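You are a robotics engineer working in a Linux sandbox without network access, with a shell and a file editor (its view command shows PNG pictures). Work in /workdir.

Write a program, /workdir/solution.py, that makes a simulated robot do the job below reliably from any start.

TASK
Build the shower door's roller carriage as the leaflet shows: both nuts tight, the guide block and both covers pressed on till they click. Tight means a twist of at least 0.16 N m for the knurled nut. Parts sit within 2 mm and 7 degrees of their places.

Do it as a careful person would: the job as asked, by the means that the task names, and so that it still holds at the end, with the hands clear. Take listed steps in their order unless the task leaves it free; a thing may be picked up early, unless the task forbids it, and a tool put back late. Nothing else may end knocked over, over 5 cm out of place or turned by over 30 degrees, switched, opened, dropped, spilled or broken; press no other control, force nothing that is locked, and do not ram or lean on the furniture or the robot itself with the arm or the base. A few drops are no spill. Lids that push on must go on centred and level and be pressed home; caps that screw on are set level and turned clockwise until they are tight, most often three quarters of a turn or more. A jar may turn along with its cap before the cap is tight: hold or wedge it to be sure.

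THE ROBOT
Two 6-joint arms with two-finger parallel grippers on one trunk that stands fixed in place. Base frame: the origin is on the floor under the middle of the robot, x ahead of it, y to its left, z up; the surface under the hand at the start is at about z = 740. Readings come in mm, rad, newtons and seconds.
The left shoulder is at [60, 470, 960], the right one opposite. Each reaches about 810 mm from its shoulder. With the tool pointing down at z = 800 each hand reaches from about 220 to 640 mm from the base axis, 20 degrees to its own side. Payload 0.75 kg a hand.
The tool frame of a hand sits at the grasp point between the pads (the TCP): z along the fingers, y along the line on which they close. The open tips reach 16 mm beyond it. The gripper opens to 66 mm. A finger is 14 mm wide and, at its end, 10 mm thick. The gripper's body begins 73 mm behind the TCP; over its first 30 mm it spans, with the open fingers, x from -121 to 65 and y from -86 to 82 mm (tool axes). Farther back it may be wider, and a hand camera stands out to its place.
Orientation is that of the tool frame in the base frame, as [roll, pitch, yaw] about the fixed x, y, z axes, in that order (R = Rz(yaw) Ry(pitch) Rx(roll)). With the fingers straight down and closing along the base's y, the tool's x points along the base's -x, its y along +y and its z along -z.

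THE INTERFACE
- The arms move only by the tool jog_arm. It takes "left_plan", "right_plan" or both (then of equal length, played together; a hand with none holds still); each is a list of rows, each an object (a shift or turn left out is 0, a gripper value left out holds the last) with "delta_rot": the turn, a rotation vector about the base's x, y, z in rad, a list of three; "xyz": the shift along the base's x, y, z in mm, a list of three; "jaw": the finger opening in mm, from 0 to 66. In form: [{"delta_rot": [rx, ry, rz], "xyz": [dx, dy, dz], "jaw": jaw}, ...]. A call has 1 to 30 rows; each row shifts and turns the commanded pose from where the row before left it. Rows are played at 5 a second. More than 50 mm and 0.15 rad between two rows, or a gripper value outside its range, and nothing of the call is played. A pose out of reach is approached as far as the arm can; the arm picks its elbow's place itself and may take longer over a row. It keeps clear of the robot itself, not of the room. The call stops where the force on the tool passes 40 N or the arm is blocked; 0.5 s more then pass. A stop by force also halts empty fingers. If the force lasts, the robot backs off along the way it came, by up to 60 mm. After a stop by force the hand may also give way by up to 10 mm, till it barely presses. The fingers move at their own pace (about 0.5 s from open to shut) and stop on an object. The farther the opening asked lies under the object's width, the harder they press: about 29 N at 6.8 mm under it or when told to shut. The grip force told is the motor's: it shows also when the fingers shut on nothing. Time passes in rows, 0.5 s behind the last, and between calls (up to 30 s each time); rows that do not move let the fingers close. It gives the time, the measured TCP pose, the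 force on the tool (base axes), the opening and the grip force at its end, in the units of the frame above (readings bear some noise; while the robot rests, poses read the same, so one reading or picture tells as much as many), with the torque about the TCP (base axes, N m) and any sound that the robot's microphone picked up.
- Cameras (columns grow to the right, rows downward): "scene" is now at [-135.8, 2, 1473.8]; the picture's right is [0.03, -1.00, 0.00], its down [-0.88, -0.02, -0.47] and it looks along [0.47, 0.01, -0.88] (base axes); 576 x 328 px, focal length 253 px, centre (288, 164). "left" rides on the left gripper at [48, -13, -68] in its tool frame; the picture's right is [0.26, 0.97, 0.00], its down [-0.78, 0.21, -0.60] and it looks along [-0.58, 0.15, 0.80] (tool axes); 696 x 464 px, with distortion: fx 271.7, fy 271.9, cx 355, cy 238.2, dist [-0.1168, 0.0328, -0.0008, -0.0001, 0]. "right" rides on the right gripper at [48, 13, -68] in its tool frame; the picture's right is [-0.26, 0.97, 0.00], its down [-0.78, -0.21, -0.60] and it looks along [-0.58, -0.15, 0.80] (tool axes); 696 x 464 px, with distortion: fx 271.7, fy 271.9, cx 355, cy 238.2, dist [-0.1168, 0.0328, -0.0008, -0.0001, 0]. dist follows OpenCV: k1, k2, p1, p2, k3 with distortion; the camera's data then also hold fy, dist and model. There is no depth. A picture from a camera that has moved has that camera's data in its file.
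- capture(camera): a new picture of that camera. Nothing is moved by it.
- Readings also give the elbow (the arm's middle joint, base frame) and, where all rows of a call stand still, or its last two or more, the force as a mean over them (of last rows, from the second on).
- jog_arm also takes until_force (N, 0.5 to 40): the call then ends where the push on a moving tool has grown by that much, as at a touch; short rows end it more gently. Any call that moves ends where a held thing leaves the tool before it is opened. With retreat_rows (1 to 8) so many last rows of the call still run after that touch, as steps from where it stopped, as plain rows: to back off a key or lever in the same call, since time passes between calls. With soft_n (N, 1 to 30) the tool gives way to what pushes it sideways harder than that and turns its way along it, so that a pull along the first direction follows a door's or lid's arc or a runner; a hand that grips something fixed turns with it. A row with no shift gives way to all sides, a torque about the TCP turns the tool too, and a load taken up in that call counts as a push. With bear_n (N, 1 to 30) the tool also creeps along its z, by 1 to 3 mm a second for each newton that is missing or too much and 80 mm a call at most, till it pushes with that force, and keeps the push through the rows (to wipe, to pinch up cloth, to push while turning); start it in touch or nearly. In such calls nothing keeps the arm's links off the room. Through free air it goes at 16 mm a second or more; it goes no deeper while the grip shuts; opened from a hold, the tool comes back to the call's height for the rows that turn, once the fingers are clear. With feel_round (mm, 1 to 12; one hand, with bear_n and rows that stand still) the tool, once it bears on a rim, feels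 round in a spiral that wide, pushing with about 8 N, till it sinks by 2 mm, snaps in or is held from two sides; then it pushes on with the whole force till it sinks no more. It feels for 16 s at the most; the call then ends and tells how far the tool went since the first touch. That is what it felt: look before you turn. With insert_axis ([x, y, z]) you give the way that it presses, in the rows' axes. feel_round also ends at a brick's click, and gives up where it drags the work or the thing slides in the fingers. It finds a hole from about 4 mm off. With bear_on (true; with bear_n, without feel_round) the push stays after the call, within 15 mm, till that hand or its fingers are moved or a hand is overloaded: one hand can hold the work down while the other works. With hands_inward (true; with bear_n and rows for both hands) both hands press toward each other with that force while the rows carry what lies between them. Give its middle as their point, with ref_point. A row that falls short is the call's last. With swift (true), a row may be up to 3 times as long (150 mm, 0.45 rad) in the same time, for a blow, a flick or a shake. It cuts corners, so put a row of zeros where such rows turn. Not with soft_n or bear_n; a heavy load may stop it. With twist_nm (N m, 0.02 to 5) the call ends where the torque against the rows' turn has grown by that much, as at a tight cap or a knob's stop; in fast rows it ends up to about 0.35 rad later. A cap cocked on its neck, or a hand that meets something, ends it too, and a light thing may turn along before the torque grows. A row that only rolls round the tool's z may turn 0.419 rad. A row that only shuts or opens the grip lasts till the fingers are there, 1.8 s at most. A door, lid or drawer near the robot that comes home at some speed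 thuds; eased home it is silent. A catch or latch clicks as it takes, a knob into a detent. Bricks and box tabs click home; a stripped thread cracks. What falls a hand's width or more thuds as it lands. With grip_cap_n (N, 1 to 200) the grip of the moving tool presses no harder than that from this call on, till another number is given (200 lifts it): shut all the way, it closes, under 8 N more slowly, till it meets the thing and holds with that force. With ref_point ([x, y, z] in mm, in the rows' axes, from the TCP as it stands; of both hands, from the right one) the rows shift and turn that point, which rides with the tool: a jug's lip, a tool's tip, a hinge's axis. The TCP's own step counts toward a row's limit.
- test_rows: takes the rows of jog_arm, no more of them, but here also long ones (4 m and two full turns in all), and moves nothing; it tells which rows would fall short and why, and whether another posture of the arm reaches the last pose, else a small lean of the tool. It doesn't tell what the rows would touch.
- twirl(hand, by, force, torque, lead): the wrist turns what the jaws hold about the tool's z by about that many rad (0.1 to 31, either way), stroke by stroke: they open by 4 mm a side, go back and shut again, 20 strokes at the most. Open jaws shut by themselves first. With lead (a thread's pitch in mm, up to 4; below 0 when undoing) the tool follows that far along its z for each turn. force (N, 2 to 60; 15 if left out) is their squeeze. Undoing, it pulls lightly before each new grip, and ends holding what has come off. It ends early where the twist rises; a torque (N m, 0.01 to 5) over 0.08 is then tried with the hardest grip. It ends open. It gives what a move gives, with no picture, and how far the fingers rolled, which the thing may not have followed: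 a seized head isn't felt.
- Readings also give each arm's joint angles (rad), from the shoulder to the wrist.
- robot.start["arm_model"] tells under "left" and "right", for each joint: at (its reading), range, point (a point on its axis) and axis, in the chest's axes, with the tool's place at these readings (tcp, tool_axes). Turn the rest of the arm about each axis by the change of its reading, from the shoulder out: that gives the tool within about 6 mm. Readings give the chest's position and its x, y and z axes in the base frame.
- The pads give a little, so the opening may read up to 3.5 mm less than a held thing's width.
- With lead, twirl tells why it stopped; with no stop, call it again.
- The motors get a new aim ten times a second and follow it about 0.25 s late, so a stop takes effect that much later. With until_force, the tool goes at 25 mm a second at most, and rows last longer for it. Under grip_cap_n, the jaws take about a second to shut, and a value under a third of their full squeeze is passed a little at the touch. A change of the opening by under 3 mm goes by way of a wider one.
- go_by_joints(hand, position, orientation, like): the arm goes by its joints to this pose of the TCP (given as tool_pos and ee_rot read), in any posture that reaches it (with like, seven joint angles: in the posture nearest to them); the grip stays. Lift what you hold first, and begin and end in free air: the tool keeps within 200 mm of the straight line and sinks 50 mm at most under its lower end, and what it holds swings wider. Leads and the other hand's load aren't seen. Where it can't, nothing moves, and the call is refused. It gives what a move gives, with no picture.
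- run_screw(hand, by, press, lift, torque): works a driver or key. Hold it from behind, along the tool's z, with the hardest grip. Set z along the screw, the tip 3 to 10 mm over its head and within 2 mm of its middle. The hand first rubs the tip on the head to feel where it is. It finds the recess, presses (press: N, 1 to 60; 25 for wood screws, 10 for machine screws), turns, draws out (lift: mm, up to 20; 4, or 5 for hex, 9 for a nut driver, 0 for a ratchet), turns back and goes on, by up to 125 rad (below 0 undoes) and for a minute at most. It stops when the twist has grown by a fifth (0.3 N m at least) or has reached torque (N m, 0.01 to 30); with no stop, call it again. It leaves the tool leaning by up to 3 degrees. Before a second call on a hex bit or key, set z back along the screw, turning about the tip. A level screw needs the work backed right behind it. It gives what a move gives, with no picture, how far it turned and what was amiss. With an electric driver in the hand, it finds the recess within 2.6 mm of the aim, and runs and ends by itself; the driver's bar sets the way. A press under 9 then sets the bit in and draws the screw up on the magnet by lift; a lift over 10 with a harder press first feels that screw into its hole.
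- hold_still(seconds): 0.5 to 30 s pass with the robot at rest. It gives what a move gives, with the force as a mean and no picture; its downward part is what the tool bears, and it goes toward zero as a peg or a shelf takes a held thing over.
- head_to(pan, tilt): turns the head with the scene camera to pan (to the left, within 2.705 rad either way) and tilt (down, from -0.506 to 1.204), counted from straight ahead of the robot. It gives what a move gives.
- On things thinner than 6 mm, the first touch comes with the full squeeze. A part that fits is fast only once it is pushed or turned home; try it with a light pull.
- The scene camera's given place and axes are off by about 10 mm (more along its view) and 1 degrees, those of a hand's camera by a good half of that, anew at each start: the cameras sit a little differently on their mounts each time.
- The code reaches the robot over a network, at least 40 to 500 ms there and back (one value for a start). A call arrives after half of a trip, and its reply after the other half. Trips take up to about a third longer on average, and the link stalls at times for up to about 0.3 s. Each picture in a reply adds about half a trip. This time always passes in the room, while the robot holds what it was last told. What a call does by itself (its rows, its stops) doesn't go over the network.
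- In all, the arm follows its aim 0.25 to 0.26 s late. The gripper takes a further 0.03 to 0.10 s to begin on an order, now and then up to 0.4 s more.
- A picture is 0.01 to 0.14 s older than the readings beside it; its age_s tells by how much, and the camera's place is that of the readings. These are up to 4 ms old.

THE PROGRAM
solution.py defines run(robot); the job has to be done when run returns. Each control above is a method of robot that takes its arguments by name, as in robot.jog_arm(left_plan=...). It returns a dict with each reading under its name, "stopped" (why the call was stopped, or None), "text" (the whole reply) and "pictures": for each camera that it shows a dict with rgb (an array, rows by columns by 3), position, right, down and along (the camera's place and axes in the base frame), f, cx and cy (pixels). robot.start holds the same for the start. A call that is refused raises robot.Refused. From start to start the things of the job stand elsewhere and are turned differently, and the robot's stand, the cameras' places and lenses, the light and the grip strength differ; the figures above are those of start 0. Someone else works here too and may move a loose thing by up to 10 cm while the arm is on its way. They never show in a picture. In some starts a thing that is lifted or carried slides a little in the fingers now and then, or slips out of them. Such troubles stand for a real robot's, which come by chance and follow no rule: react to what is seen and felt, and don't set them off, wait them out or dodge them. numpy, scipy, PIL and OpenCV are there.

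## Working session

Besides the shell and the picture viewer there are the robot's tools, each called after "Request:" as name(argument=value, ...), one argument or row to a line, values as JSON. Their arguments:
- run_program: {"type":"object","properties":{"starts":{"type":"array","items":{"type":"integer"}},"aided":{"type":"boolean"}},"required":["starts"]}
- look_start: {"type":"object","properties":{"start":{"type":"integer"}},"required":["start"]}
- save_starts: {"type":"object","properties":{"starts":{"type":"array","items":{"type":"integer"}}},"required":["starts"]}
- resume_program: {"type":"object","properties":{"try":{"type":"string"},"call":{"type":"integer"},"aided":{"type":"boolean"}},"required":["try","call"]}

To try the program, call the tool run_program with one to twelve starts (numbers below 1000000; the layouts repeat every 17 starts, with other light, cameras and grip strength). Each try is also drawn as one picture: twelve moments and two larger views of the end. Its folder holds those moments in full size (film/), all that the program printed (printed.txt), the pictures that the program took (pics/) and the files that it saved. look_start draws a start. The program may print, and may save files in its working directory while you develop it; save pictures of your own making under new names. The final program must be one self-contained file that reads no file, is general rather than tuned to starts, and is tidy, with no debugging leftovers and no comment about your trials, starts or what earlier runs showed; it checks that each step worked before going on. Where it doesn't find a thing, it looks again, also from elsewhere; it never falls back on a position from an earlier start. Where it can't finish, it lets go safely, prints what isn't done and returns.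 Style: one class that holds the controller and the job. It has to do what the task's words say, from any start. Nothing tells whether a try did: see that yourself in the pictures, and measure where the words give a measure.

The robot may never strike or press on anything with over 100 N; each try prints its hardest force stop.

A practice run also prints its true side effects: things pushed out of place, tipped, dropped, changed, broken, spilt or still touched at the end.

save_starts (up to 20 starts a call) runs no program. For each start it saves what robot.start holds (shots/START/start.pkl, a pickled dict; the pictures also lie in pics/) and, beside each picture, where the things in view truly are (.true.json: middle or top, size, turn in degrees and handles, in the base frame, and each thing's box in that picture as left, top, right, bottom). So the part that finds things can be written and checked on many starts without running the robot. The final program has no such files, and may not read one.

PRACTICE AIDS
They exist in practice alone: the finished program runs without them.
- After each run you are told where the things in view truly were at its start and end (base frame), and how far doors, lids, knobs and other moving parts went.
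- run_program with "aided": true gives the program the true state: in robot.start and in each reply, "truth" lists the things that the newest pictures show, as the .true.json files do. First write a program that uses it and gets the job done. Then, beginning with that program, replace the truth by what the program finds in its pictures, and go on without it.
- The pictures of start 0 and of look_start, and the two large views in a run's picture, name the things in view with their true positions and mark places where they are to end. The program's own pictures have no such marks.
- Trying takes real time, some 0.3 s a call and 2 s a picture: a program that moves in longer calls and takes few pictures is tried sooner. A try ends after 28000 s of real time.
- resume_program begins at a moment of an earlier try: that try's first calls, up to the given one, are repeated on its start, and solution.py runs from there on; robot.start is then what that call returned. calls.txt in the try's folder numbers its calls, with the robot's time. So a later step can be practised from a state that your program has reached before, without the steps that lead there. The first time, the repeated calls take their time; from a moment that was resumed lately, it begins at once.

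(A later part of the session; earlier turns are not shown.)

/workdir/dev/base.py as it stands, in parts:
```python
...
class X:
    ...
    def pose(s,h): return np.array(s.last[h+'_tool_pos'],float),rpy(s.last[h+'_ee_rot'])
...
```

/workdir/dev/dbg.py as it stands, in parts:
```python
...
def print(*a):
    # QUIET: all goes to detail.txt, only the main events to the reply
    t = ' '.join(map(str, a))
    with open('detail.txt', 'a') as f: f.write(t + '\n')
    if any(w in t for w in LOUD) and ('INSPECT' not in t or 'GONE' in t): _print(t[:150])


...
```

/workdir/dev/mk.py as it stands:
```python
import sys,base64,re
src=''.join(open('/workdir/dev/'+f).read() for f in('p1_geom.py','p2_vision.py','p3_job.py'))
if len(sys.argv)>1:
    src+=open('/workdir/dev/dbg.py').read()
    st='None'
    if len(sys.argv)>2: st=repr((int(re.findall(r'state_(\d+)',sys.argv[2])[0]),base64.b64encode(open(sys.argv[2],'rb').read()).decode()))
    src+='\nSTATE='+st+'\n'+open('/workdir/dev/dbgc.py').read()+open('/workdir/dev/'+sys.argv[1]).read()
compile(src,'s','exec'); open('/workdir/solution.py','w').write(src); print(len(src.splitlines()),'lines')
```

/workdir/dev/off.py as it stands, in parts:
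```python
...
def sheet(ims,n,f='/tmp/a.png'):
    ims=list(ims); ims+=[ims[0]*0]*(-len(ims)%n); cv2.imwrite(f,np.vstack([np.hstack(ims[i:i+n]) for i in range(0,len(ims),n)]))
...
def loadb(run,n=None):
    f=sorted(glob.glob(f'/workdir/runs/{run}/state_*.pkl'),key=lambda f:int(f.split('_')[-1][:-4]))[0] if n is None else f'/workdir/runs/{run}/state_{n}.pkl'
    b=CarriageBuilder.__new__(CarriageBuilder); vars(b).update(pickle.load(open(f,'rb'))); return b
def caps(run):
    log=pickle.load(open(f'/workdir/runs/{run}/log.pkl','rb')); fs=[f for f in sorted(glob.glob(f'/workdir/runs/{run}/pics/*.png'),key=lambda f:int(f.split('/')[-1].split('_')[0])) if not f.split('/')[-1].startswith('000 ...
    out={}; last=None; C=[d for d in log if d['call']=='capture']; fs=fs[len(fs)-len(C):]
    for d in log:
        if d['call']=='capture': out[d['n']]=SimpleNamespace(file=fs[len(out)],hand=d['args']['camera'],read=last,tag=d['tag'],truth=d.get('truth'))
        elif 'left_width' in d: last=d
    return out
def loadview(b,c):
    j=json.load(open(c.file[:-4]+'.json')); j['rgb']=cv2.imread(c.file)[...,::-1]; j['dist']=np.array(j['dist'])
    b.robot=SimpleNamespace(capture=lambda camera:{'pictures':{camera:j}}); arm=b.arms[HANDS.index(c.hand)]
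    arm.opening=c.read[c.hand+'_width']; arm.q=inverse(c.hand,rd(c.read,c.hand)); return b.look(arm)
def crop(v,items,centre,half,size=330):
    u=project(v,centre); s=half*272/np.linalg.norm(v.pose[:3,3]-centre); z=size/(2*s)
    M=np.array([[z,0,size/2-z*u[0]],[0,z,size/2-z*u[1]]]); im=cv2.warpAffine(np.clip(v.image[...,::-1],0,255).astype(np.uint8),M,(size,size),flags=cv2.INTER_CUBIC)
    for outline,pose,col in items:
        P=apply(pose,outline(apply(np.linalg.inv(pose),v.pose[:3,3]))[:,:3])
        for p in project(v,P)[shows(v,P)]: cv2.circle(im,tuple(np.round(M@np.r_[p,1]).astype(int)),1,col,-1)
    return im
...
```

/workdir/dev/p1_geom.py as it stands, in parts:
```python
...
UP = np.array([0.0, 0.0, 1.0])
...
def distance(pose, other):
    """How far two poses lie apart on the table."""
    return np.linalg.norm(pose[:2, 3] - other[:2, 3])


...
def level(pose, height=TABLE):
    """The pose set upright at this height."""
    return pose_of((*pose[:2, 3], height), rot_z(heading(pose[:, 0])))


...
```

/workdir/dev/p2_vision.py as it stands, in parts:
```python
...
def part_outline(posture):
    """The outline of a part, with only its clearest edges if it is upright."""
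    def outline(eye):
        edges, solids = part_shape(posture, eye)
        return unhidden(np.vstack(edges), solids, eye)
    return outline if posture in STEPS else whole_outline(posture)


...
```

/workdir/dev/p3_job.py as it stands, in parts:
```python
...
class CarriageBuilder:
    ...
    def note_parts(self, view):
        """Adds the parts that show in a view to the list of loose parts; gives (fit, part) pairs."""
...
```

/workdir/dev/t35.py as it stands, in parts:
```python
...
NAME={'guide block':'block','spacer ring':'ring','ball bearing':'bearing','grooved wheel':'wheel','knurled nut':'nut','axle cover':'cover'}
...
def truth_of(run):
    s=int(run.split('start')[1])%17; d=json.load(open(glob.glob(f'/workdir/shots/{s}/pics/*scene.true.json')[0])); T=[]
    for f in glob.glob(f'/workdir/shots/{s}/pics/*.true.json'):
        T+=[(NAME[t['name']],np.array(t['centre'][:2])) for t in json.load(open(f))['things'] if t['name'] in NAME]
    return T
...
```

```bash
cd /workdir/dev; export OMP_NUM_THREADS=1; cat > t39.py <<'E'
from t35 import *
ims=[]
for run in ('027_start101','029_start1006'):
    b=loadb(run); C=caps(run); T=truth_of(run); b.loose=[]; seen=[]
    for a in b.arms: a.held=None
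    for n,c in list(C.items())[:12]:
        T+=[(NAME[t['name']],np.array(t['centre'][:2])) for t in c.truth or [] if t['name'] in NAME]
        v=loadview(b,c); seen+=[(v,f,p) for f,p in b.note_parts(v)]
    ok=lambda p:any(k==p.kind and np.linalg.norm(x-p.pose[:2,3])<14 for k,x in T)
    for p in b.loose:
        if not ok(p):
            print(run,p.kind,p.pose[:2,3],p.evidence,[(k,x) for k,x in {(k,tuple(x)) for k,x in T} if k==p.kind])
            for v,f,q in seen:
                if q is p: print('  ',f.pose[:3,3],f.match); ims.append(crop(v,[(part_outline(f.kind),f.pose,(0,0,255))],f.pose[:3,3]+10*UP,50))
sheet(ims,4,'/workdir/dev/around.png')
E
python3 t39.py | sed 's/np.float64//g'
```

```text
027_start101 cover [252.34  91.25] 0.7146300864375456 [('cover', ((245.0), (77.0))), ('cover', ((464.0), (-44.0)))]
   [252.34  91.25 739.78] 0.5675675675675675
   [251.44  74.54 739.33] 0.717391304347826
   [251.49  76.07 738.15] 0.7708333333333334
029_start1006 block [490.85 -51.12] 0.6553638655541836 [('block', ((501.0), (-65.0)))]
   [490.85 -51.12 739.67] 0.5957446808510638
   [505.93 -65.38 739.05] 0.8833333333333333
```

View /workdir/dev/around.png

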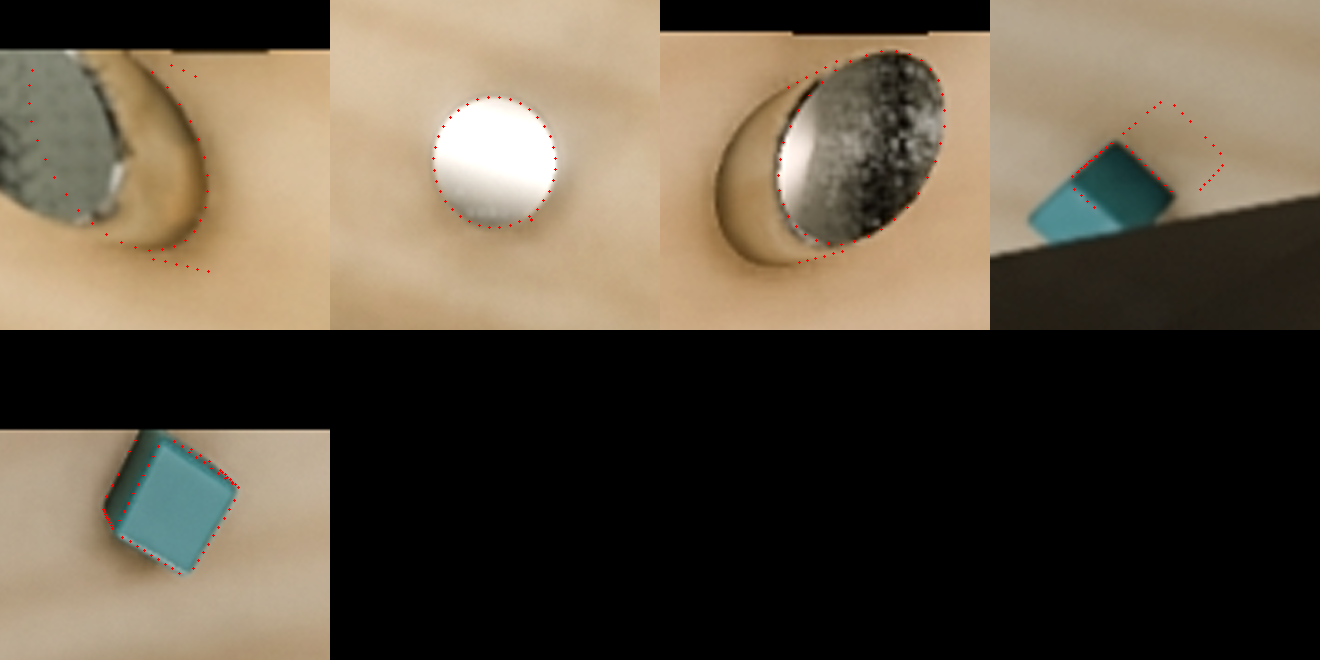

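```bash
cd /workdir/dev; ls; grep -n "def note_parts" -A60 p3_job.py p2_vision.py | head -120
```

```text
around.png
around.py
ba.pkl
ba.py
bak
bak2
bak3
bak4
base.py
dbg.py
dbgc.py
e1.py
e10.py
e11.py
e12.py
e13.py
e14.py
e2.py
e3.py
e4.py
e5.py
e6.py
e7.py
e8.py
e9.py
ed.py
errs.py
finger.pkl
fitfinger.py
fitfinger2.py
fitplate.py
full.py
kfit.py
kin.py
lay.py
layouts.pkl
lint.py
mk.py
mksv.py
mkviews.py
off.py
p1_geom.py
p1_old.txt
p2_vision.py
p3_job.py
p3_old.txt
plansim.py
pnp.pkl
pnp.py
post.py
replay.py
slides.py
t1.py
t10.py
t11.py
t12.py
t13.py
t14.py
t15.py
t16.py
t17.py
t18.py
t19.py
t2.py
t20.py
t21.py
t22.py
t23.py
t24.py
t25.py
t26.py
t27.py
t28.py
t29.py
t3.py
t30.py
t31.py
t32.py
t33.py
t34.py
t35.py
t36.py
t37.py
t38.py
t39.py
t4.py
t5.py
t6.py
t7.py
t8.py
t9.py
tr.py
tw.py
v1992.png
v1997.png
v3408.png
vis.py
p3_job.py:383:    def note_parts(self, view):
p3_job.py-384-        """Adds the parts that show in a view to the list of loose parts; gives (fit, part) pairs."""
p3_job.py-385-        noted = []
p3_job.py-386-        for fit in find_parts(view):
p3_job.py-387-            if min(self.off_plate(fit.pose[:3, 3]), self.off_leaflet(fit.pose[:3, 3])) < 12.0:
p3_job.py-388-                continue
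p3_job.py-389-            part = next((part for part in self.loose
p3_job.py-390-                         if part.kind == fit.kind and distance(part.pose, fit.pose) < 22.0), None)
p3_job.py-391-            if part is None:
p3_job.py-392-                part = SimpleNamespace(kind=fit.kind, place=None, evidence=0.0)
p3_job.py-393-                self.loose.append(part)
p3_job.py-394-            if part.evidence == 0.0:
p3_job.py-395-                part.pose = level(fit.pose)
p3_job.py-396-            away = np.linalg.norm(fit.pose[:3, 3] - view.pose[:3, 3])
p3_job.py-397-            part.evidence += (fit.match - 0.4) * min(1.25, 250.0 / away)
p3_job.py-398-            noted.append((fit, part))
p3_job.py-399-        return noted
p3_job.py-400-
p3_job.py-401-    def found(self, kinds=PARTS):
p3_job.py-402-        """The loose parts of these kinds that have been seen well, the surest first."""
p3_job.py-403-        parts = sorted((part for part in self.loose if part.evidence > FOUND), key=lambda part: -part.evidence)
p3_job.py-404-        return [part for i, part in enumerate(parts) if part.kind in kinds
p3_job.py-405-                and all(distance(part.pose, surer.pose) > 18.0 for surer in parts[:i])]
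p3_job.py-406-
p3_job.py-407-    def search_views(self):
p3_job.py-408-        """Views around where a part was last seen, and then of the whole table from several sides."""
p3_job.py-409-        if self.last_seen is not None:
p3_job.py-410-            near, self.last_seen = self.last_seen, None
p3_job.py-411-            for yaw, away in ((0.0, 230.0), (1.0, 230.0), (-1.0, 230.0), (2.0, 200.0), (-2.0, 200.0)):
p3_job.py-412-                yield self.view_of(self.nearest_arm(near), near, yaw, 0.0, away)
p3_job.py-413-        for yaw, height in ((-0.7, 900.0), (0.6, 900.0), (-1.5, 880.0)):
p3_job.py-414-            for arm in self.arms:
p3_job.py-415-                yield from self.sweep(arm, SURVEY, yaw, height)
p3_job.py-416-
p3_job.py-417-    def floors(self, spot):
p3_job.py-418-        """This spot on the table, or on the plate, or near the plate's rim on both."""
p3_job.py-419-        off = self.off_plate(spot[:3, 3])
p3_job.py-420-        return [level(spot, TABLE + height) for height, there in ((0.0, off > -10.0), (PLATE_TOP, off < 15.0)) if there]
p3_job.py-421-
p3_job.py-422-    def strays(self, view, kind):
p3_job.py-423-        """The spots in a view, apart from the known things, where a part of this kind may rest in any posture."""
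p3_job.py-424-        for spot in find_things(without(view, self.obstacles(evidence=2.5 * FOUND), 3.0), self.plate.pose):
p3_job.py-425-            if self.in_the_open(spot, -12.0):
p3_job.py-426-                fit = best(fit_postures([view], postures(kind), self.floors(spot)))
p3_job.py-427-                if fit.match > 0.42 and self.in_the_open(fit.pose, 0.0):
p3_job.py-428-                    yield level(pose_of(fit.pose[:3, 3]))
p3_job.py-429-
p3_job.py-430-    def identify(self, spot, kind):
p3_job.py-431-        """Looks at a spot from three sides, and lists the part of this kind, or other, that rests there."""
p3_job.py-432-        views = [self.view_of(self.nearest_arm(spot), spot, yaw, 0.0, 170.0) for yaw in (-1.7, 0.0, 1.7)]
p3_job.py-433-        views = [without(view, self.obstacles(evidence=np.inf), 1.0) for view in views]
p3_job.py-434-        fits = list(fit_postures(views, sorted({*postures(kind), *STEPS}), self.floors(spot)))
p3_job.py-435-        if 0.28 < best(fits).match < 0.65:
p3_job.py-436-            fits += [fit for fit in fit_leanings(views, kind, spot) if fit.match > 0.55]
p3_job.py-437-        fit = max(fits, key=lambda fit: fit.score + 40.0 * (upright_kind(fit.kind) == kind))
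p3_job.py-438-        if fit.score > 22.0 and fit.match > np.mean([roughness(view, fit.kind, fit.pose) for view in views]) + 0.31:
p3_job.py-439-            self.forget(fit.pose)
p3_job.py-440-            self.loose.append(SimpleNamespace(kind=fit.kind, place=None, pose=fit.pose, evidence=STUDIED))
p3_job.py-441-        elif fit.match < 0.2:
p3_job.py-442-            self.forget(spot)
p3_job.py-443-
```

```bash
cd /workdir; diff dev/bak3/final_v4.py solution.py
```

```text
699a700,709
> def roughness(view, kind, pose):
>     """The share of the ground around a part in which edges turn up by chance."""
>     rings = np.vstack([circle((0, 0), extent(kind) + more, PARTS[kind].height / 2, 40) for more in (7.0, 11.0, 15.0)])
>     rings = rings[shows(view, apply(pose, rings[:, :3]))]
>     if len(rings) < 10:
>         return 0.0
>     pixels, normals = edge_normals(view, apply(pose, rings[:, :3]), rings[:, 3:] @ pose[:3, :3].T)
>     return np.mean(find_edges(view, pixels, normals, 1.5)[1] > 8.0)
> 
> 
745c755
<                     and on_wood(view, fit.pose, part.radius)):
---
>                     and on_wood(view, fit.pose, part.radius) and fit.match > roughness(view, kind, fit.pose) + 0.24):
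1188c1198
<                          if part.kind == fit.kind and distance(part.pose, fit.pose) < 25.0), None)
---
>                          if part.kind == fit.kind and distance(part.pose, fit.pose) < 22.0), None)
1236c1246
<         if fit.score > 22.0:
---
>         if fit.score > 22.0 and fit.match > np.mean([roughness(view, fit.kind, fit.pose) for view in views]) + 0.31:
```

```bash
cd /workdir/dev; cat t38.py; grep -n "evidence" p3_job.py
```

```text
from t35 import *
# evidence of real and false parts after the survey views, with the new test
runs=sorted(r.split('/')[-1] for p in ('026','027','029','034') for r in glob.glob(f'/workdir/runs/{p}_*'))[int(sys.argv[1])::2]
for run in runs:
    b=loadb(run); C=caps(run); T=truth_of(run); b.loose=[]
    for a in b.arms: a.held=None
    for n,c in list(C.items())[:12]:
        T+=[(NAME[t['name']],np.array(t['centre'][:2])) for t in c.truth or [] if t['name'] in NAME]
        b.note_parts(loadview(b,c))
    ok=lambda p:any(k==p.kind and np.linalg.norm(x-p.pose[:2,3])<14 for k,x in T)
    print(run,'found',len(b.found()),'real',sum(map(ok,b.found())),'weakest',np.sort([p.evidence for p in b.loose if ok(p)])[:2],'false',[(p.kind,round(p.evidence,2)) for p in b.loose if not ok(p)],flush=True)
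392:                part = SimpleNamespace(kind=fit.kind, place=None, evidence=0.0)
394:            if part.evidence == 0.0:
397:            part.evidence += (fit.match - 0.4) * min(1.25, 250.0 / away)
403:        parts = sorted((part for part in self.loose if part.evidence > FOUND), key=lambda part: -part.evidence)
424:        for spot in find_things(without(view, self.obstacles(evidence=2.5 * FOUND), 3.0), self.plate.pose):
433:        views = [without(view, self.obstacles(evidence=np.inf), 1.0) for view in views]
440:            self.loose.append(SimpleNamespace(kind=fit.kind, place=None, pose=fit.pose, evidence=STUDIED))
455:                if kind in self.dropped and part.evidence < STUDIED:
456:                    part.evidence += STUDIED
559:                      + [part.pose[0, 3] for part in self.loose if part.evidence > 0.5])
604:    def obstacles(self, ignore=None, evidence=FOUND):
611:                 for part in self.found() if part is not ignore and part.evidence > evidence]
793:        part.evidence, self.last_seen = 0.0, part.pose
850:            part.pose, part.evidence = level(self.tool(arm) @ arm.held.pose), 1.0
```

```bash
cd /workdir/dev; sed -n 340,480p p3_job.py; sed -n 770,860p p3_job.py
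```

```text
        """The plate anywhere in the view, turned the way in which its peg shows best."""
        mark = part_outline("block") if self.fitted else peg_outline
        spot = pose_of((*PEG, PLATE_TOP)) if self.fitted else np.eye(4)
        for guess in find_plate(view):
            ways = [guess, guess @ pose_of(rotation=rot_z(np.pi))]
            fits = [fit for fit in (self.fit_plate(view, way, rough) for way in ways) if fit]
            if fits:
                fit = max(fits, key=lambda fit: fit.match)
                ways = [fit.pose, fit.pose @ pose_of(rotation=rot_z(np.pi))]
                matches = [fit_outline(view, mark, way @ spot, [0.3] * 3 + [0.001] * 3, (1.5,)).match
                           for way in ways]
                fit.pose, fit.sure = ways[np.argmax(matches)], abs(matches[0] - matches[1])
                return fit
        return None

    def recover_plate(self, arm):
        """Looks round for the plate when it is not where it was."""
        for yaw, away in ((0.0, 240.0), (0.9, 240.0), (-0.9, 240.0), (0.4, 300.0), (-0.4, 300.0), (1.7, 200.0)):
            view = self.view_of(arm, self.plate.pose, yaw, 0.0, away)
            fit = self.search_plate(view, rough=False)
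            if fit and fit.seen > 0.5 and fit.sure > 0.15:
                self.plate.pose = level(fit.pose)
                return
            if self.spot_plate(view) is not None:
                return
        raise RuntimeError("the plate was not found again")

    def spot_part(self, view, part, reach):
        """Measures a part near its known place; tells whether it is there.

        Glare can spoil its colours, so the outline alone counts for one found again where it was missed.
        """
        if part.kind == "plate":
            found = self.spot_plate(view) is not None
            part.pose = self.on_plate(part.place, 0.0)
            return found
        fit = steadiest(fit_part(view, part.kind, part.pose, reach, sink) for sink in (0.03, 1.0))
        if fit.seen < 0.45 or fit.match < 0.36:
            return False
        part.pose = level(fit.pose, fit.pose[2, 3])
        return (bool(part.place) or part.kind not in STEPS or fit.match > 0.75 or looks_like(view, part.kind, fit.pose)
                or any(miss.kind == part.kind and distance(miss.pose, fit.pose) < 8.0 for miss in self.missed))

    def note_parts(self, view):
        """Adds the parts that show in a view to the list of loose parts; gives (fit, part) pairs."""
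        noted = []
        for fit in find_parts(view):
            if min(self.off_plate(fit.pose[:3, 3]), self.off_leaflet(fit.pose[:3, 3])) < 12.0:
                continue
            part = next((part for part in self.loose
                         if part.kind == fit.kind and distance(part.pose, fit.pose) < 22.0), None)
            if part is None:
                part = SimpleNamespace(kind=fit.kind, place=None, evidence=0.0)
                self.loose.append(part)
            if part.evidence == 0.0:
                part.pose = level(fit.pose)
            away = np.linalg.norm(fit.pose[:3, 3] - view.pose[:3, 3])
            part.evidence += (fit.match - 0.4) * min(1.25, 250.0 / away)
            noted.append((fit, part))
        return noted

    def found(self, kinds=PARTS):
        """The loose parts of these kinds that have been seen well, the surest first."""
        parts = sorted((part for part in self.loose if part.evidence > FOUND), key=lambda part: -part.evidence)
        return [part for i, part in enumerate(parts) if part.kind in kinds
                and all(distance(part.pose, surer.pose) > 18.0 for surer in parts[:i])]

    def search_views(self):
        """Views around where a part was last seen, and then of the whole table from several sides."""
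        if self.last_seen is not None:
            near, self.last_seen = self.last_seen, None
            for yaw, away in ((0.0, 230.0), (1.0, 230.0), (-1.0, 230.0), (2.0, 200.0), (-2.0, 200.0)):
                yield self.view_of(self.nearest_arm(near), near, yaw, 0.0, away)
        for yaw, height in ((-0.7, 900.0), (0.6, 900.0), (-1.5, 880.0)):
            for arm in self.arms:
                yield from self.sweep(arm, SURVEY, yaw, height)

    def floors(self, spot):
        """This spot on the table, or on the plate, or near the plate's rim on both."""
        off = self.off_plate(spot[:3, 3])
        return [level(spot, TABLE + height) for height, there in ((0.0, off > -10.0), (PLATE_TOP, off < 15.0)) if there]

    def strays(self, view, kind):
        """The spots in a view, apart from the known things, where a part of this kind may rest in any posture."""
        for spot in find_things(without(view, self.obstacles(evidence=2.5 * FOUND), 3.0), self.plate.pose):
            if self.in_the_open(spot, -12.0):
                fit = best(fit_postures([view], postures(kind), self.floors(spot)))
                if fit.match > 0.42 and self.in_the_open(fit.pose, 0.0):
                    yield level(pose_of(fit.pose[:3, 3]))

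    def identify(self, spot, kind):
        """Looks at a spot from three sides, and lists the part of this kind, or other, that rests there."""
        views = [self.view_of(self.nearest_arm(spot), spot, yaw, 0.0, 170.0) for yaw in (-1.7, 0.0, 1.7)]
        views = [without(view, self.obstacles(evidence=np.inf), 1.0) for view in views]
        fits = list(fit_postures(views, sorted({*postures(kind), *STEPS}), self.floors(spot)))
        if 0.28 < best(fits).match < 0.65:
            fits += [fit for fit in fit_leanings(views, kind, spot) if fit.match > 0.55]
        fit = max(fits, key=lambda fit: fit.score + 40.0 * (upright_kind(fit.kind) == kind))
        if fit.score > 22.0 and fit.match > np.mean([roughness(view, fit.kind, fit.pose) for view in views]) + 0.31:
            self.forget(fit.pose)
            self.loose.append(SimpleNamespace(kind=fit.kind, place=None, pose=fit.pose, evidence=STUDIED))
        elif fit.match < 0.2:
            self.forget(spot)

    def forget(self, spot):
        self.loose = [part for part in self.loose if distance(part.pose, spot) > 18.0]

    def search_parts(self, kind, count):
        """Looks round until so many loose parts of this kind are known, upright or not.

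        Once a part of this kind has been dropped, one that seems upright may be upside down.
        """
        views, spots, tried = self.search_views(), iter(()), []
        while True:
            for part in self.found([kind]):
                if kind in self.dropped and part.evidence < STUDIED:
                    part.evidence += STUDIED
                    self.identify(part.pose, kind)
            if len(self.found(postures(kind) + leanings(kind))) >= count:
                return
            spot = next(spots, None)
            if spot is None:
                view = next(views, None)
                if view is None:
                    raise RuntimeError(f"a {kind} was not found")
                self.note_parts(view)
                spots = self.strays(view, kind)
            elif sum(distance(spot, other) < 20.0 for other in tried) < 2:
                tried.append(spot)
                self.identify(spot, kind)

    # ------------------------------------------------------------ calibration and survey

    def add_sighting(self, view, fit, thing):
        """Keeps a fit, in the camera's own axes, for the calibration."""
        information = fit.information.copy()
        if thing.kind != "plate":
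            information[3:], information[:, 3:] = 0.0, 0.0
        ray = fit.pose[:3, 3] - view.pose[:3, 3]
        floor = np.diag([0.7, 0.7, 0.7, 0.018, 0.018, 0.004] if thing.kind == "plate" else [0.3] * 6) ** 2
        floor[:3, :3] += np.outer(ray, ray) * (0.003 if thing.kind == "plate" else 0.02) ** 2
        self.travel(arm, tool_at(clear), CRUISE, OPEN)
        view = self.look(arm)
        if not self.spot_part(view, part, 8.8):
            self.notify(f"a {part.kind} is not where it was")
            self.note_miss(grasp)
            return False
        self.note_parts(view)
        checked = self.rate_grasp(arm, part, grasp.yaw, grasp.lean, self.obstacles(part))
        if checked and checked.gap < -1.0:
            return False
        self.follow(arm, [tool_at(above + 6.0)], gap_for(part.kind), pace=12.0)
        self.settle(arm, tool_at(above + 6.0)[:3, 3], 2.5, 5.0)
        self.follow(arm, [tool_at(0.5)], pace=6.0)
        self.spot_part(self.look(arm), part, 3.2)
        if self.shut_on(arm, part, tool_at(0.0)):
            return True
        self.let_go(arm, part.kind)
        self.note_miss(grasp)
        return False

    def note_miss(self, grasp):
        """Has the part looked for again, and marks this way of getting at it as a poor one."""
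        part = grasp.part
        part.evidence, self.last_seen = 0.0, part.pose
        self.missed.append(SimpleNamespace(kind=part.kind, pose=part.pose, yaw=grasp.yaw, lean=grasp.lean))

    def let_go(self, arm, kind, rise=40.0):
        """Stops pushing, opens the fingers and lifts them clear."""
        if arm.held and not self.holds(arm):
            self.notify(f"the {kind} is not in the {arm.hand} hand")
        arm.held = None
        self.play(arm, [arm.q + arm.sag], rest=1)
        self.set_jaw(arm, gap_for(kind))
        if rise:
            self.follow(arm, [self.within_reach(arm, drawn_back(self.tool(arm), rise))], pace=12.0)

    def carrying(self, arm, pose, yaw):
        """The tool's pose, turned to about this yaw, that puts the held part at this pose."""
        grip, sides = np.linalg.inv(arm.held.pose), PARTS[arm.held.kind].sides
        spin = yaw + np.pi / 2 - heading((pose @ grip)[:, 1])
        if sides:
            spin -= wrap(spin, 2 * np.pi / sides)
        return pose @ pose_of(rotation=rot_z(spin)) @ grip

    def carry(self, arm, pose, yaw):
        """Carries the held part to this pose, just high enough to clear what lies between.

        Tells whether the hand still holds it.
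        """
        way = np.linspace(self.tip(arm), pose[:3, 3], 40)
        height = AXLE_TOP + 4.0 if self.off_plate(way).min() < 50.0 else PARTS["block"].height
        ends = self.tool(arm), self.carrying(arm, pose, yaw)
        hang = max(ends[0][2, 3] - way[0, 2], ends[1][2, 3] - pose[2, 3])
        height = max(height + hang, AXLE_TOP + 4.0 - min((BODY @ end[2, :3]).min() for end in ends))
        self.travel(arm, ends[1], TABLE + height + 12.0)
        return self.holds(arm)

    def pick(self, grasp):
        """Takes a loose part and lifts it; tells whether the hand holds it."""
        if not self.take(grasp):
            return False
        arm = grasp.arm
        self.forget(grasp.part.pose)
        self.follow(arm, [self.within_reach(arm, drawn_back(self.tool(arm), 30.0))], pace=12.0)
        return self.holds(arm)

    def put_down(self, put):
        """Sets the held part down on the table, unless the spot turns out to be taken.

        A part that was found leaning tips when it is let go, and has to be looked at again.
        """
        arm, part = put.arm, put.part
        if not self.carry(arm, raised(part.pose, 40.0), put.yaw):
            return
        self.note_parts(self.look(arm))
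        if self.room(part.pose[None, :3, 3], part)[0] < 8.0:
            return
        self.follow(arm, [self.carrying(arm, raised(part.pose, 6.0), put.yaw)], pace=12.0)
        self.follow(arm, [self.carrying(arm, raised(part.pose, -2.5), put.yaw)], pace=4.0, free=False)
        if self.holds(arm):
            part.pose, part.evidence = level(self.tool(arm) @ arm.held.pose), 1.0
            self.let_go(arm, part.kind)
            if part.kind in leanings(upright_kind(part.kind)):
                self.note_loss(part.kind, part.pose)
            else:
                self.loose.append(part)

    def turn_over(self, plan):
        """Takes the held part as having the posture that it gets when the hand leans the other way."""
        held, old, new = plan.put.arm.held, PARTS[plan.grasp.part.kind], PARTS[plan.put.part.kind]
        axes = pointing_down(np.pi * (plan.grasp.lean > 0.0), plan.put.lean).T
```

```bash
cd /workdir/dev; export OMP_NUM_THREADS=1; grep -n "def find_parts" -A42 p2_vision.py; python3 - <<'E'
s=open('p3_job.py').read()
old='''            if part.evidence == 0.0:
                part.pose = level(fit.pose)
            away = np.linalg.norm(fit.pose[:3, 3] - view.pose[:3, 3])
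            part.evidence += (fit.match - 0.4) * min(1.25, 250.0 / away)
'''
new='''            weight = (fit.match - 0.4) * min(1.25, 250.0 / np.linalg.norm(fit.pose[:3, 3] - view.pose[:3, 3]))
            if weight > part.evidence:
                part.pose = level(fit.pose)
            part.evidence += weight
'''
assert s.count(old)==1
s=s.replace(old,new)
s=s.replace("distance(part.pose, fit.pose) < 22.0), None)","distance(part.pose, fit.pose) < 25.0), None)")
open('p3_job.py','w').write(s)
E
python3 mk.py; python3 lint.py; head -30 t35.py
```

```text
440:def find_parts(view):
441-    """The loose parts in a picture, best first, each as a fit with its kind."""
442-    height = 14.0
443-    colours, valid, places = top_view(view, height, 1.0)
444-    maps = roundness(colours, valid, {PARTS[kind].circles[0][0] for kind in STEPS if PARTS[kind].circles})
445-    relative = np.log((colours + 6.0) / (view.wood + 6.0))
446-    teal = np.float32(valid & (relative[..., 0] - relative[..., 1] < -0.3))
447-    eye, found = view.pose[:3, 3], []
448-    for kind in STEPS:
449-        part = PARTS[kind]
450-        score = maps[part.circles[0][0]] if part.circles else cv2.GaussianBlur(teal, (0, 0), 8.0)
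451-        for index in peaks(score, 0.2, 21)[:8]:
452-            top = eye + (places[index] - eye) * (eye[2] - TABLE - part.height) / (eye[2] - TABLE - height)
453-            yaws, reach = ([0.0], 3.2) if part.circles else (np.arange(6) * np.pi / 12, 12.0)
454-            fit = max((fit_part(view, kind, pose_of((*top[:2], TABLE), rot_z(yaw)), reach) for yaw in yaws),
455-                      key=lambda fit: fit.match)
456-            if (fit.seen > 0.7 and fit.match > 0.5 and looks_like(view, kind, fit.pose)
457-                    and on_wood(view, fit.pose, part.radius) and fit.match > roughness(view, kind, fit.pose) + 0.24):
458-                fit.kind = kind
459-                found.append(fit)
460-    found.sort(key=lambda fit: -fit.match - 0.02 * PARTS[fit.kind].radius)
461-    return [fit for i, fit in enumerate(found)
462-            if all(distance(fit.pose, better.pose) > 22.0 for better in found[:i])]
463-
464-
465-def find_things(view, plate):
466-    """Rough poses of whatever stands out by its edges, other than the sides of the plate at this pose."""
467-    colours, valid, places = top_view(view, PLATE_TOP, 1.5, 240.0)
468-    soft = cv2.GaussianBlur(np.log(colours + 20.0), (0, 0), 0.8)
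469-    slopes = np.stack([cv2.Sobel(soft, -1, 0, 1), cv2.Sobel(soft, -1, 1, 0)], -1) @ plate[:2, :2] / 8
470-    outside = np.abs(apply(np.linalg.inv(plate), places)[..., :2]) - PLATE_HALF
471-    along_side = (outside > -6.0) & (outside.max(-1, keepdims=True) < 10.0)
472-    slope = np.sqrt(((slopes ** 2).sum(-2) * ~along_side).sum(-1))
473-    edgy = np.clip((slope - 0.03) / 0.05, 0.0, 1.0) * cv2.erode(np.float32(valid), np.ones((5, 5)))
474-    return [level(pose_of(places[index])) for index in peaks(cv2.GaussianBlur(edgy, (0, 0), 7.0), 0.35, 21)]
475-
476-
477-def judge(views, posture, guess):
478-    """Fits a part in this posture to each of several views, and scores how well it does."""
479-    doubt = (1.0, 1.0, 0.03, 0.002, 0.002, 0.1 if PARTS[posture].sides else 0.002)
480-    fits = [fit_outline(view, whole_outline(posture), guess, doubt, (2.5, 1.5, 1.5)) for view in views]
481-    points = sum(fit.points for fit in fits) + 1.0
482-    match = sum(fit.match * fit.points for fit in fits) / points
2005 lines
lines 2005 long []
unused ['__init__']
unused in tool {'self'}
unused in joints {'self'}
unused in within_reach {'self'}
unused in outward {'self'}
unused in load {'self'}
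unused in commanded {'self'}
unused in measure_mount {'self'}
unused in holds {'self'}
unused in carrying {'self'}
unused in turn_over {'self'}
attrs never read set() {None}
from off import *
NAME={'guide block':'block','spacer ring':'ring','ball bearing':'bearing','grooved wheel':'wheel','knurled nut':'nut','axle cover':'cover'}
def feats(v,fit):
    k=fit.kind; part=PARTS[k]; pose=fit.pose
    e=part_outline(k)(apply(np.linalg.inv(pose),v.pose[:3,3])); s=shows(v,apply(pose,e[:,:3]))
    px,n=edge_normals(v,apply(pose,e[s,:3]),e[s,3:]@pose[:3,:3].T); o,st=find_edges(v,px,n,1.5)
    rough=[]
    for r in (extent(k)+7,extent(k)+11,extent(k)+15):
        e=circle((0,0),r,part.height/2,40); s=shows(v,apply(pose,e[:,:3]))
        if s.sum()>5:
            px,n=edge_normals(v,apply(pose,e[s,:3]),e[s,3:]@pose[:3,:3].T); rough+=list(find_edges(v,px,n,1.5)[1])
    return dict(kind=k,xy=pose[:2,3],match=fit.match,seen=fit.seen,away=np.linalg.norm(pose[:3,3]-v.pose[:3,3]),strength=np.median(st),
                rough=np.mean(np.array(rough)>8) if rough else 0,tint=tint(v,pose,part.radius+10,part.radius+20,0))
def truth_of(run):
    s=int(run.split('start')[1])%17; d=json.load(open(glob.glob(f'/workdir/shots/{s}/pics/*scene.true.json')[0])); T=[]
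    for f in glob.glob(f'/workdir/shots/{s}/pics/*.true.json'):
        T+=[(NAME[t['name']],np.array(t['centre'][:2])) for t in json.load(open(f))['things'] if t['name'] in NAME]
    return T
if __name__=='__main__':
    runs=sorted(r.split('/')[-1] for p in ('026','027','029','034') for r in glob.glob(f'/workdir/runs/{p}_*'))[int(sys.argv[1])::2]; out=[]
    for run in runs:
        b=loadb(run); C=caps(run); T=truth_of(run)
        for a in b.arms: a.held=None
        for i,(n,c) in enumerate(list(C.items())[:24]):
            T+=[(NAME[t['name']],np.array(t['centre'][:2])) for t in c.truth or [] if t['name'] in NAME]
        for i,(n,c) in enumerate(list(C.items())[:24]):
            v=loadview(b,c)
            for fit in find_parts(v):
                if min(b.off_plate(fit.pose[:3,3]),b.off_leaflet(fit.pose[:3,3]))<12: continue
                f=feats(v,fit); f.update(run=run,i=i,true=any(k==fit.kind and np.linalg.norm(p-f['xy'])<14 for k,p in T),
```

```bash
cd /workdir/dev; sed -n 735,792p p3_job.py; grep -n "note_parts\|^FOUND\|^STUDIED" p*.py
```

```text
            there = SimpleNamespace(kind=kind, place=place, pose=self.on_plate(place, PARTS[kind].seat))
            puts = [put for put in (self.best_grasp(arm, there) for arm in self.arms) if put]
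            takers += [put.arm for put in puts]
            for put in puts:
                plans += [SimpleNamespace(grasp=grasp, put=put, score=grasp.score + put.score - 8.0 * len(puts))
                          for grasp in (self.best_grasp(put.arm, part) for part in parts) if grasp]
        if takers and not plans:
            plans = [self.plan_relay(part, takers) for part in parts]
        if best(plans) is None:
            raise RuntimeError(f"no hand can bring a {kind} to its place")
        return best(plans)

    # ------------------------------------------------------------ picking up and putting down

    def holds(self, arm):
        return arm.held is not None and -5.0 < arm.opening - 2 * PARTS[arm.held.kind].radius < 2.5

    def shut_on(self, arm, part, tool):
        """Brings the open fingers to this pose around a part and shuts them; tells whether they hold it."""
        self.settle(arm, tool[:3, 3], 1.5, min(PARTS[part.kind].tips, 2.2))
        self.set_jaw(arm, 2 * PARTS[part.kind].radius - 10.0)
        arm.held = SimpleNamespace(kind=part.kind, pose=between_pads(np.linalg.inv(self.tool(arm)) @ part.pose))
        return self.holds(arm)

    def take(self, grasp):
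        """Goes to a part, measures it from close by and grips it; tells whether the hand holds it."""
        arm, part, shape = grasp.arm, grasp.part, PARTS[grasp.part.kind]
        planned = heading(part.pose[:, 0])

        def tool_at(height):
            yaw = grasp.yaw + wrap(heading(part.pose[:, 0]) - planned) * bool(shape.sides)
            return drawn_back(grasp_pose(part.kind, part.pose, yaw, grasp.lean), height)

        above = shape.height - shape.tips
        clear = AXLE_TOP + TABLE - part.pose[2, 3] + 12.0 if part.place else above + 24.0
        self.travel(arm, tool_at(clear), CRUISE, OPEN)
        view = self.look(arm)
        if not self.spot_part(view, part, 8.8):
            self.notify(f"a {part.kind} is not where it was")
            self.note_miss(grasp)
            return False
        self.note_parts(view)
        checked = self.rate_grasp(arm, part, grasp.yaw, grasp.lean, self.obstacles(part))
        if checked and checked.gap < -1.0:
            return False
        self.follow(arm, [tool_at(above + 6.0)], gap_for(part.kind), pace=12.0)
        self.settle(arm, tool_at(above + 6.0)[:3, 3], 2.5, 5.0)
        self.follow(arm, [tool_at(0.5)], pace=6.0)
        self.spot_part(self.look(arm), part, 3.2)
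        if self.shut_on(arm, part, tool_at(0.0)):
            return True
        self.let_go(arm, part.kind)
        self.note_miss(grasp)
        return False

    def note_miss(self, grasp):
        """Has the part looked for again, and marks this way of getting at it as a poor one."""
        part = grasp.part
p1_geom.py:103:FOUND, STUDIED = 0.35, 100.0
p3_job.py:383:    def note_parts(self, view):
p3_job.py:465:                self.note_parts(view)
p3_job.py:565:            for fit, part in self.note_parts(view):
p3_job.py:776:        self.note_parts(view)
p3_job.py:844:        self.note_parts(self.look(arm))
```

```bash
cd /workdir/dev; export OMP_NUM_THREADS=1; (timeout 550 python3 t38.py 0 > /tmp/t38_0.txt 2>&1 & timeout 550 python3 t38.py 1 > /tmp/t38_1.txt 2>&1; wait); cat /tmp/t38_0.txt /tmp/t38_1.txt
```

```text
026_start21 found 11 real 11 weakest [0.36 0.92] false []
026_start28 found 11 real 11 weakest [0.41 1.01] false [('cover', np.float64(0.19))]
026_start35 found 11 real 11 weakest [0.44 0.62] false [('ring', np.float64(0.21))]
027_start100 found 11 real 11 weakest [0.69 0.92] false []
027_start102 found 11 real 11 weakest [0.5 1. ] false []
027_start104 found 11 real 11 weakest [0.92 1.02] false []
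027_start106 found 10 real 10 weakest [0.31 0.56] false []
027_start108 found 11 real 11 weakest [0.79 1.07] false [('cover', np.float64(0.14))]
027_start110 found 11 real 11 weakest [0.38 0.52] false [('cover', np.float64(0.21))]
029_start1001 found 11 real 11 weakest [0.71 0.86] false []
029_start1003 found 11 real 11 weakest [0.87 1.04] false [('nut', np.float64(0.17)), ('nut', np.float64(0.15))]
029_start1005 found 11 real 11 weakest [0.81 0.98] false [('cover', np.float64(0.1))]
029_start1007 found 11 real 11 weakest [0.45 0.77] false []
034_start1010 found 11 real 11 weakest [0.65 0.9 ] false []
034_start1012 found 11 real 11 weakest [0.38 0.47] false []
034_start1014 found 11 real 11 weakest [0.4  0.77] false [('ring', np.float64(0.09))]
034_start1016 found 11 real 11 weakest [0.72 0.97] false []
026_start26 found 10 real 10 weakest [0.3  0.42] false []
026_start31 found 11 real 11 weakest [0.78 0.8 ] false []
026_start44 found 10 real 10 weakest [0.46 0.81] false []
027_start101 found 11 real 11 weakest [0.71 0.73] false []
027_start103 found 11 real 11 weakest [0.46 0.54] false [('cover', np.float64(0.1))]
027_start105 found 11 real 11 weakest [0.72 0.78] false []
027_start107 found 11 real 11 weakest [0.93 1.07] false []
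027_start109 found 11 real 11 weakest [0.68 0.86] false []
027_start111 found 11 real 11 weakest [0.4  0.71] false []
029_start1002 found 11 real 11 weakest [0.58 0.79] false []
029_start1004 found 11 real 11 weakest [0.48 0.58] false []
029_start1006 found 11 real 11 weakest [0.77 0.8 ] false []
029_start1008 found 11 real 11 weakest [1.08 1.19] false []
034_start1011 found 11 real 11 weakest [0.44 0.81] false [('cover', np.float64(0.13))]
034_start1013 found 9 real 9 weakest [0.33 0.35] false []
034_start1015 found 11 real 11 weakest [0.9  0.96] false []
034_start1017 found 11 real 11 weakest [0.89 0.92] false []
```

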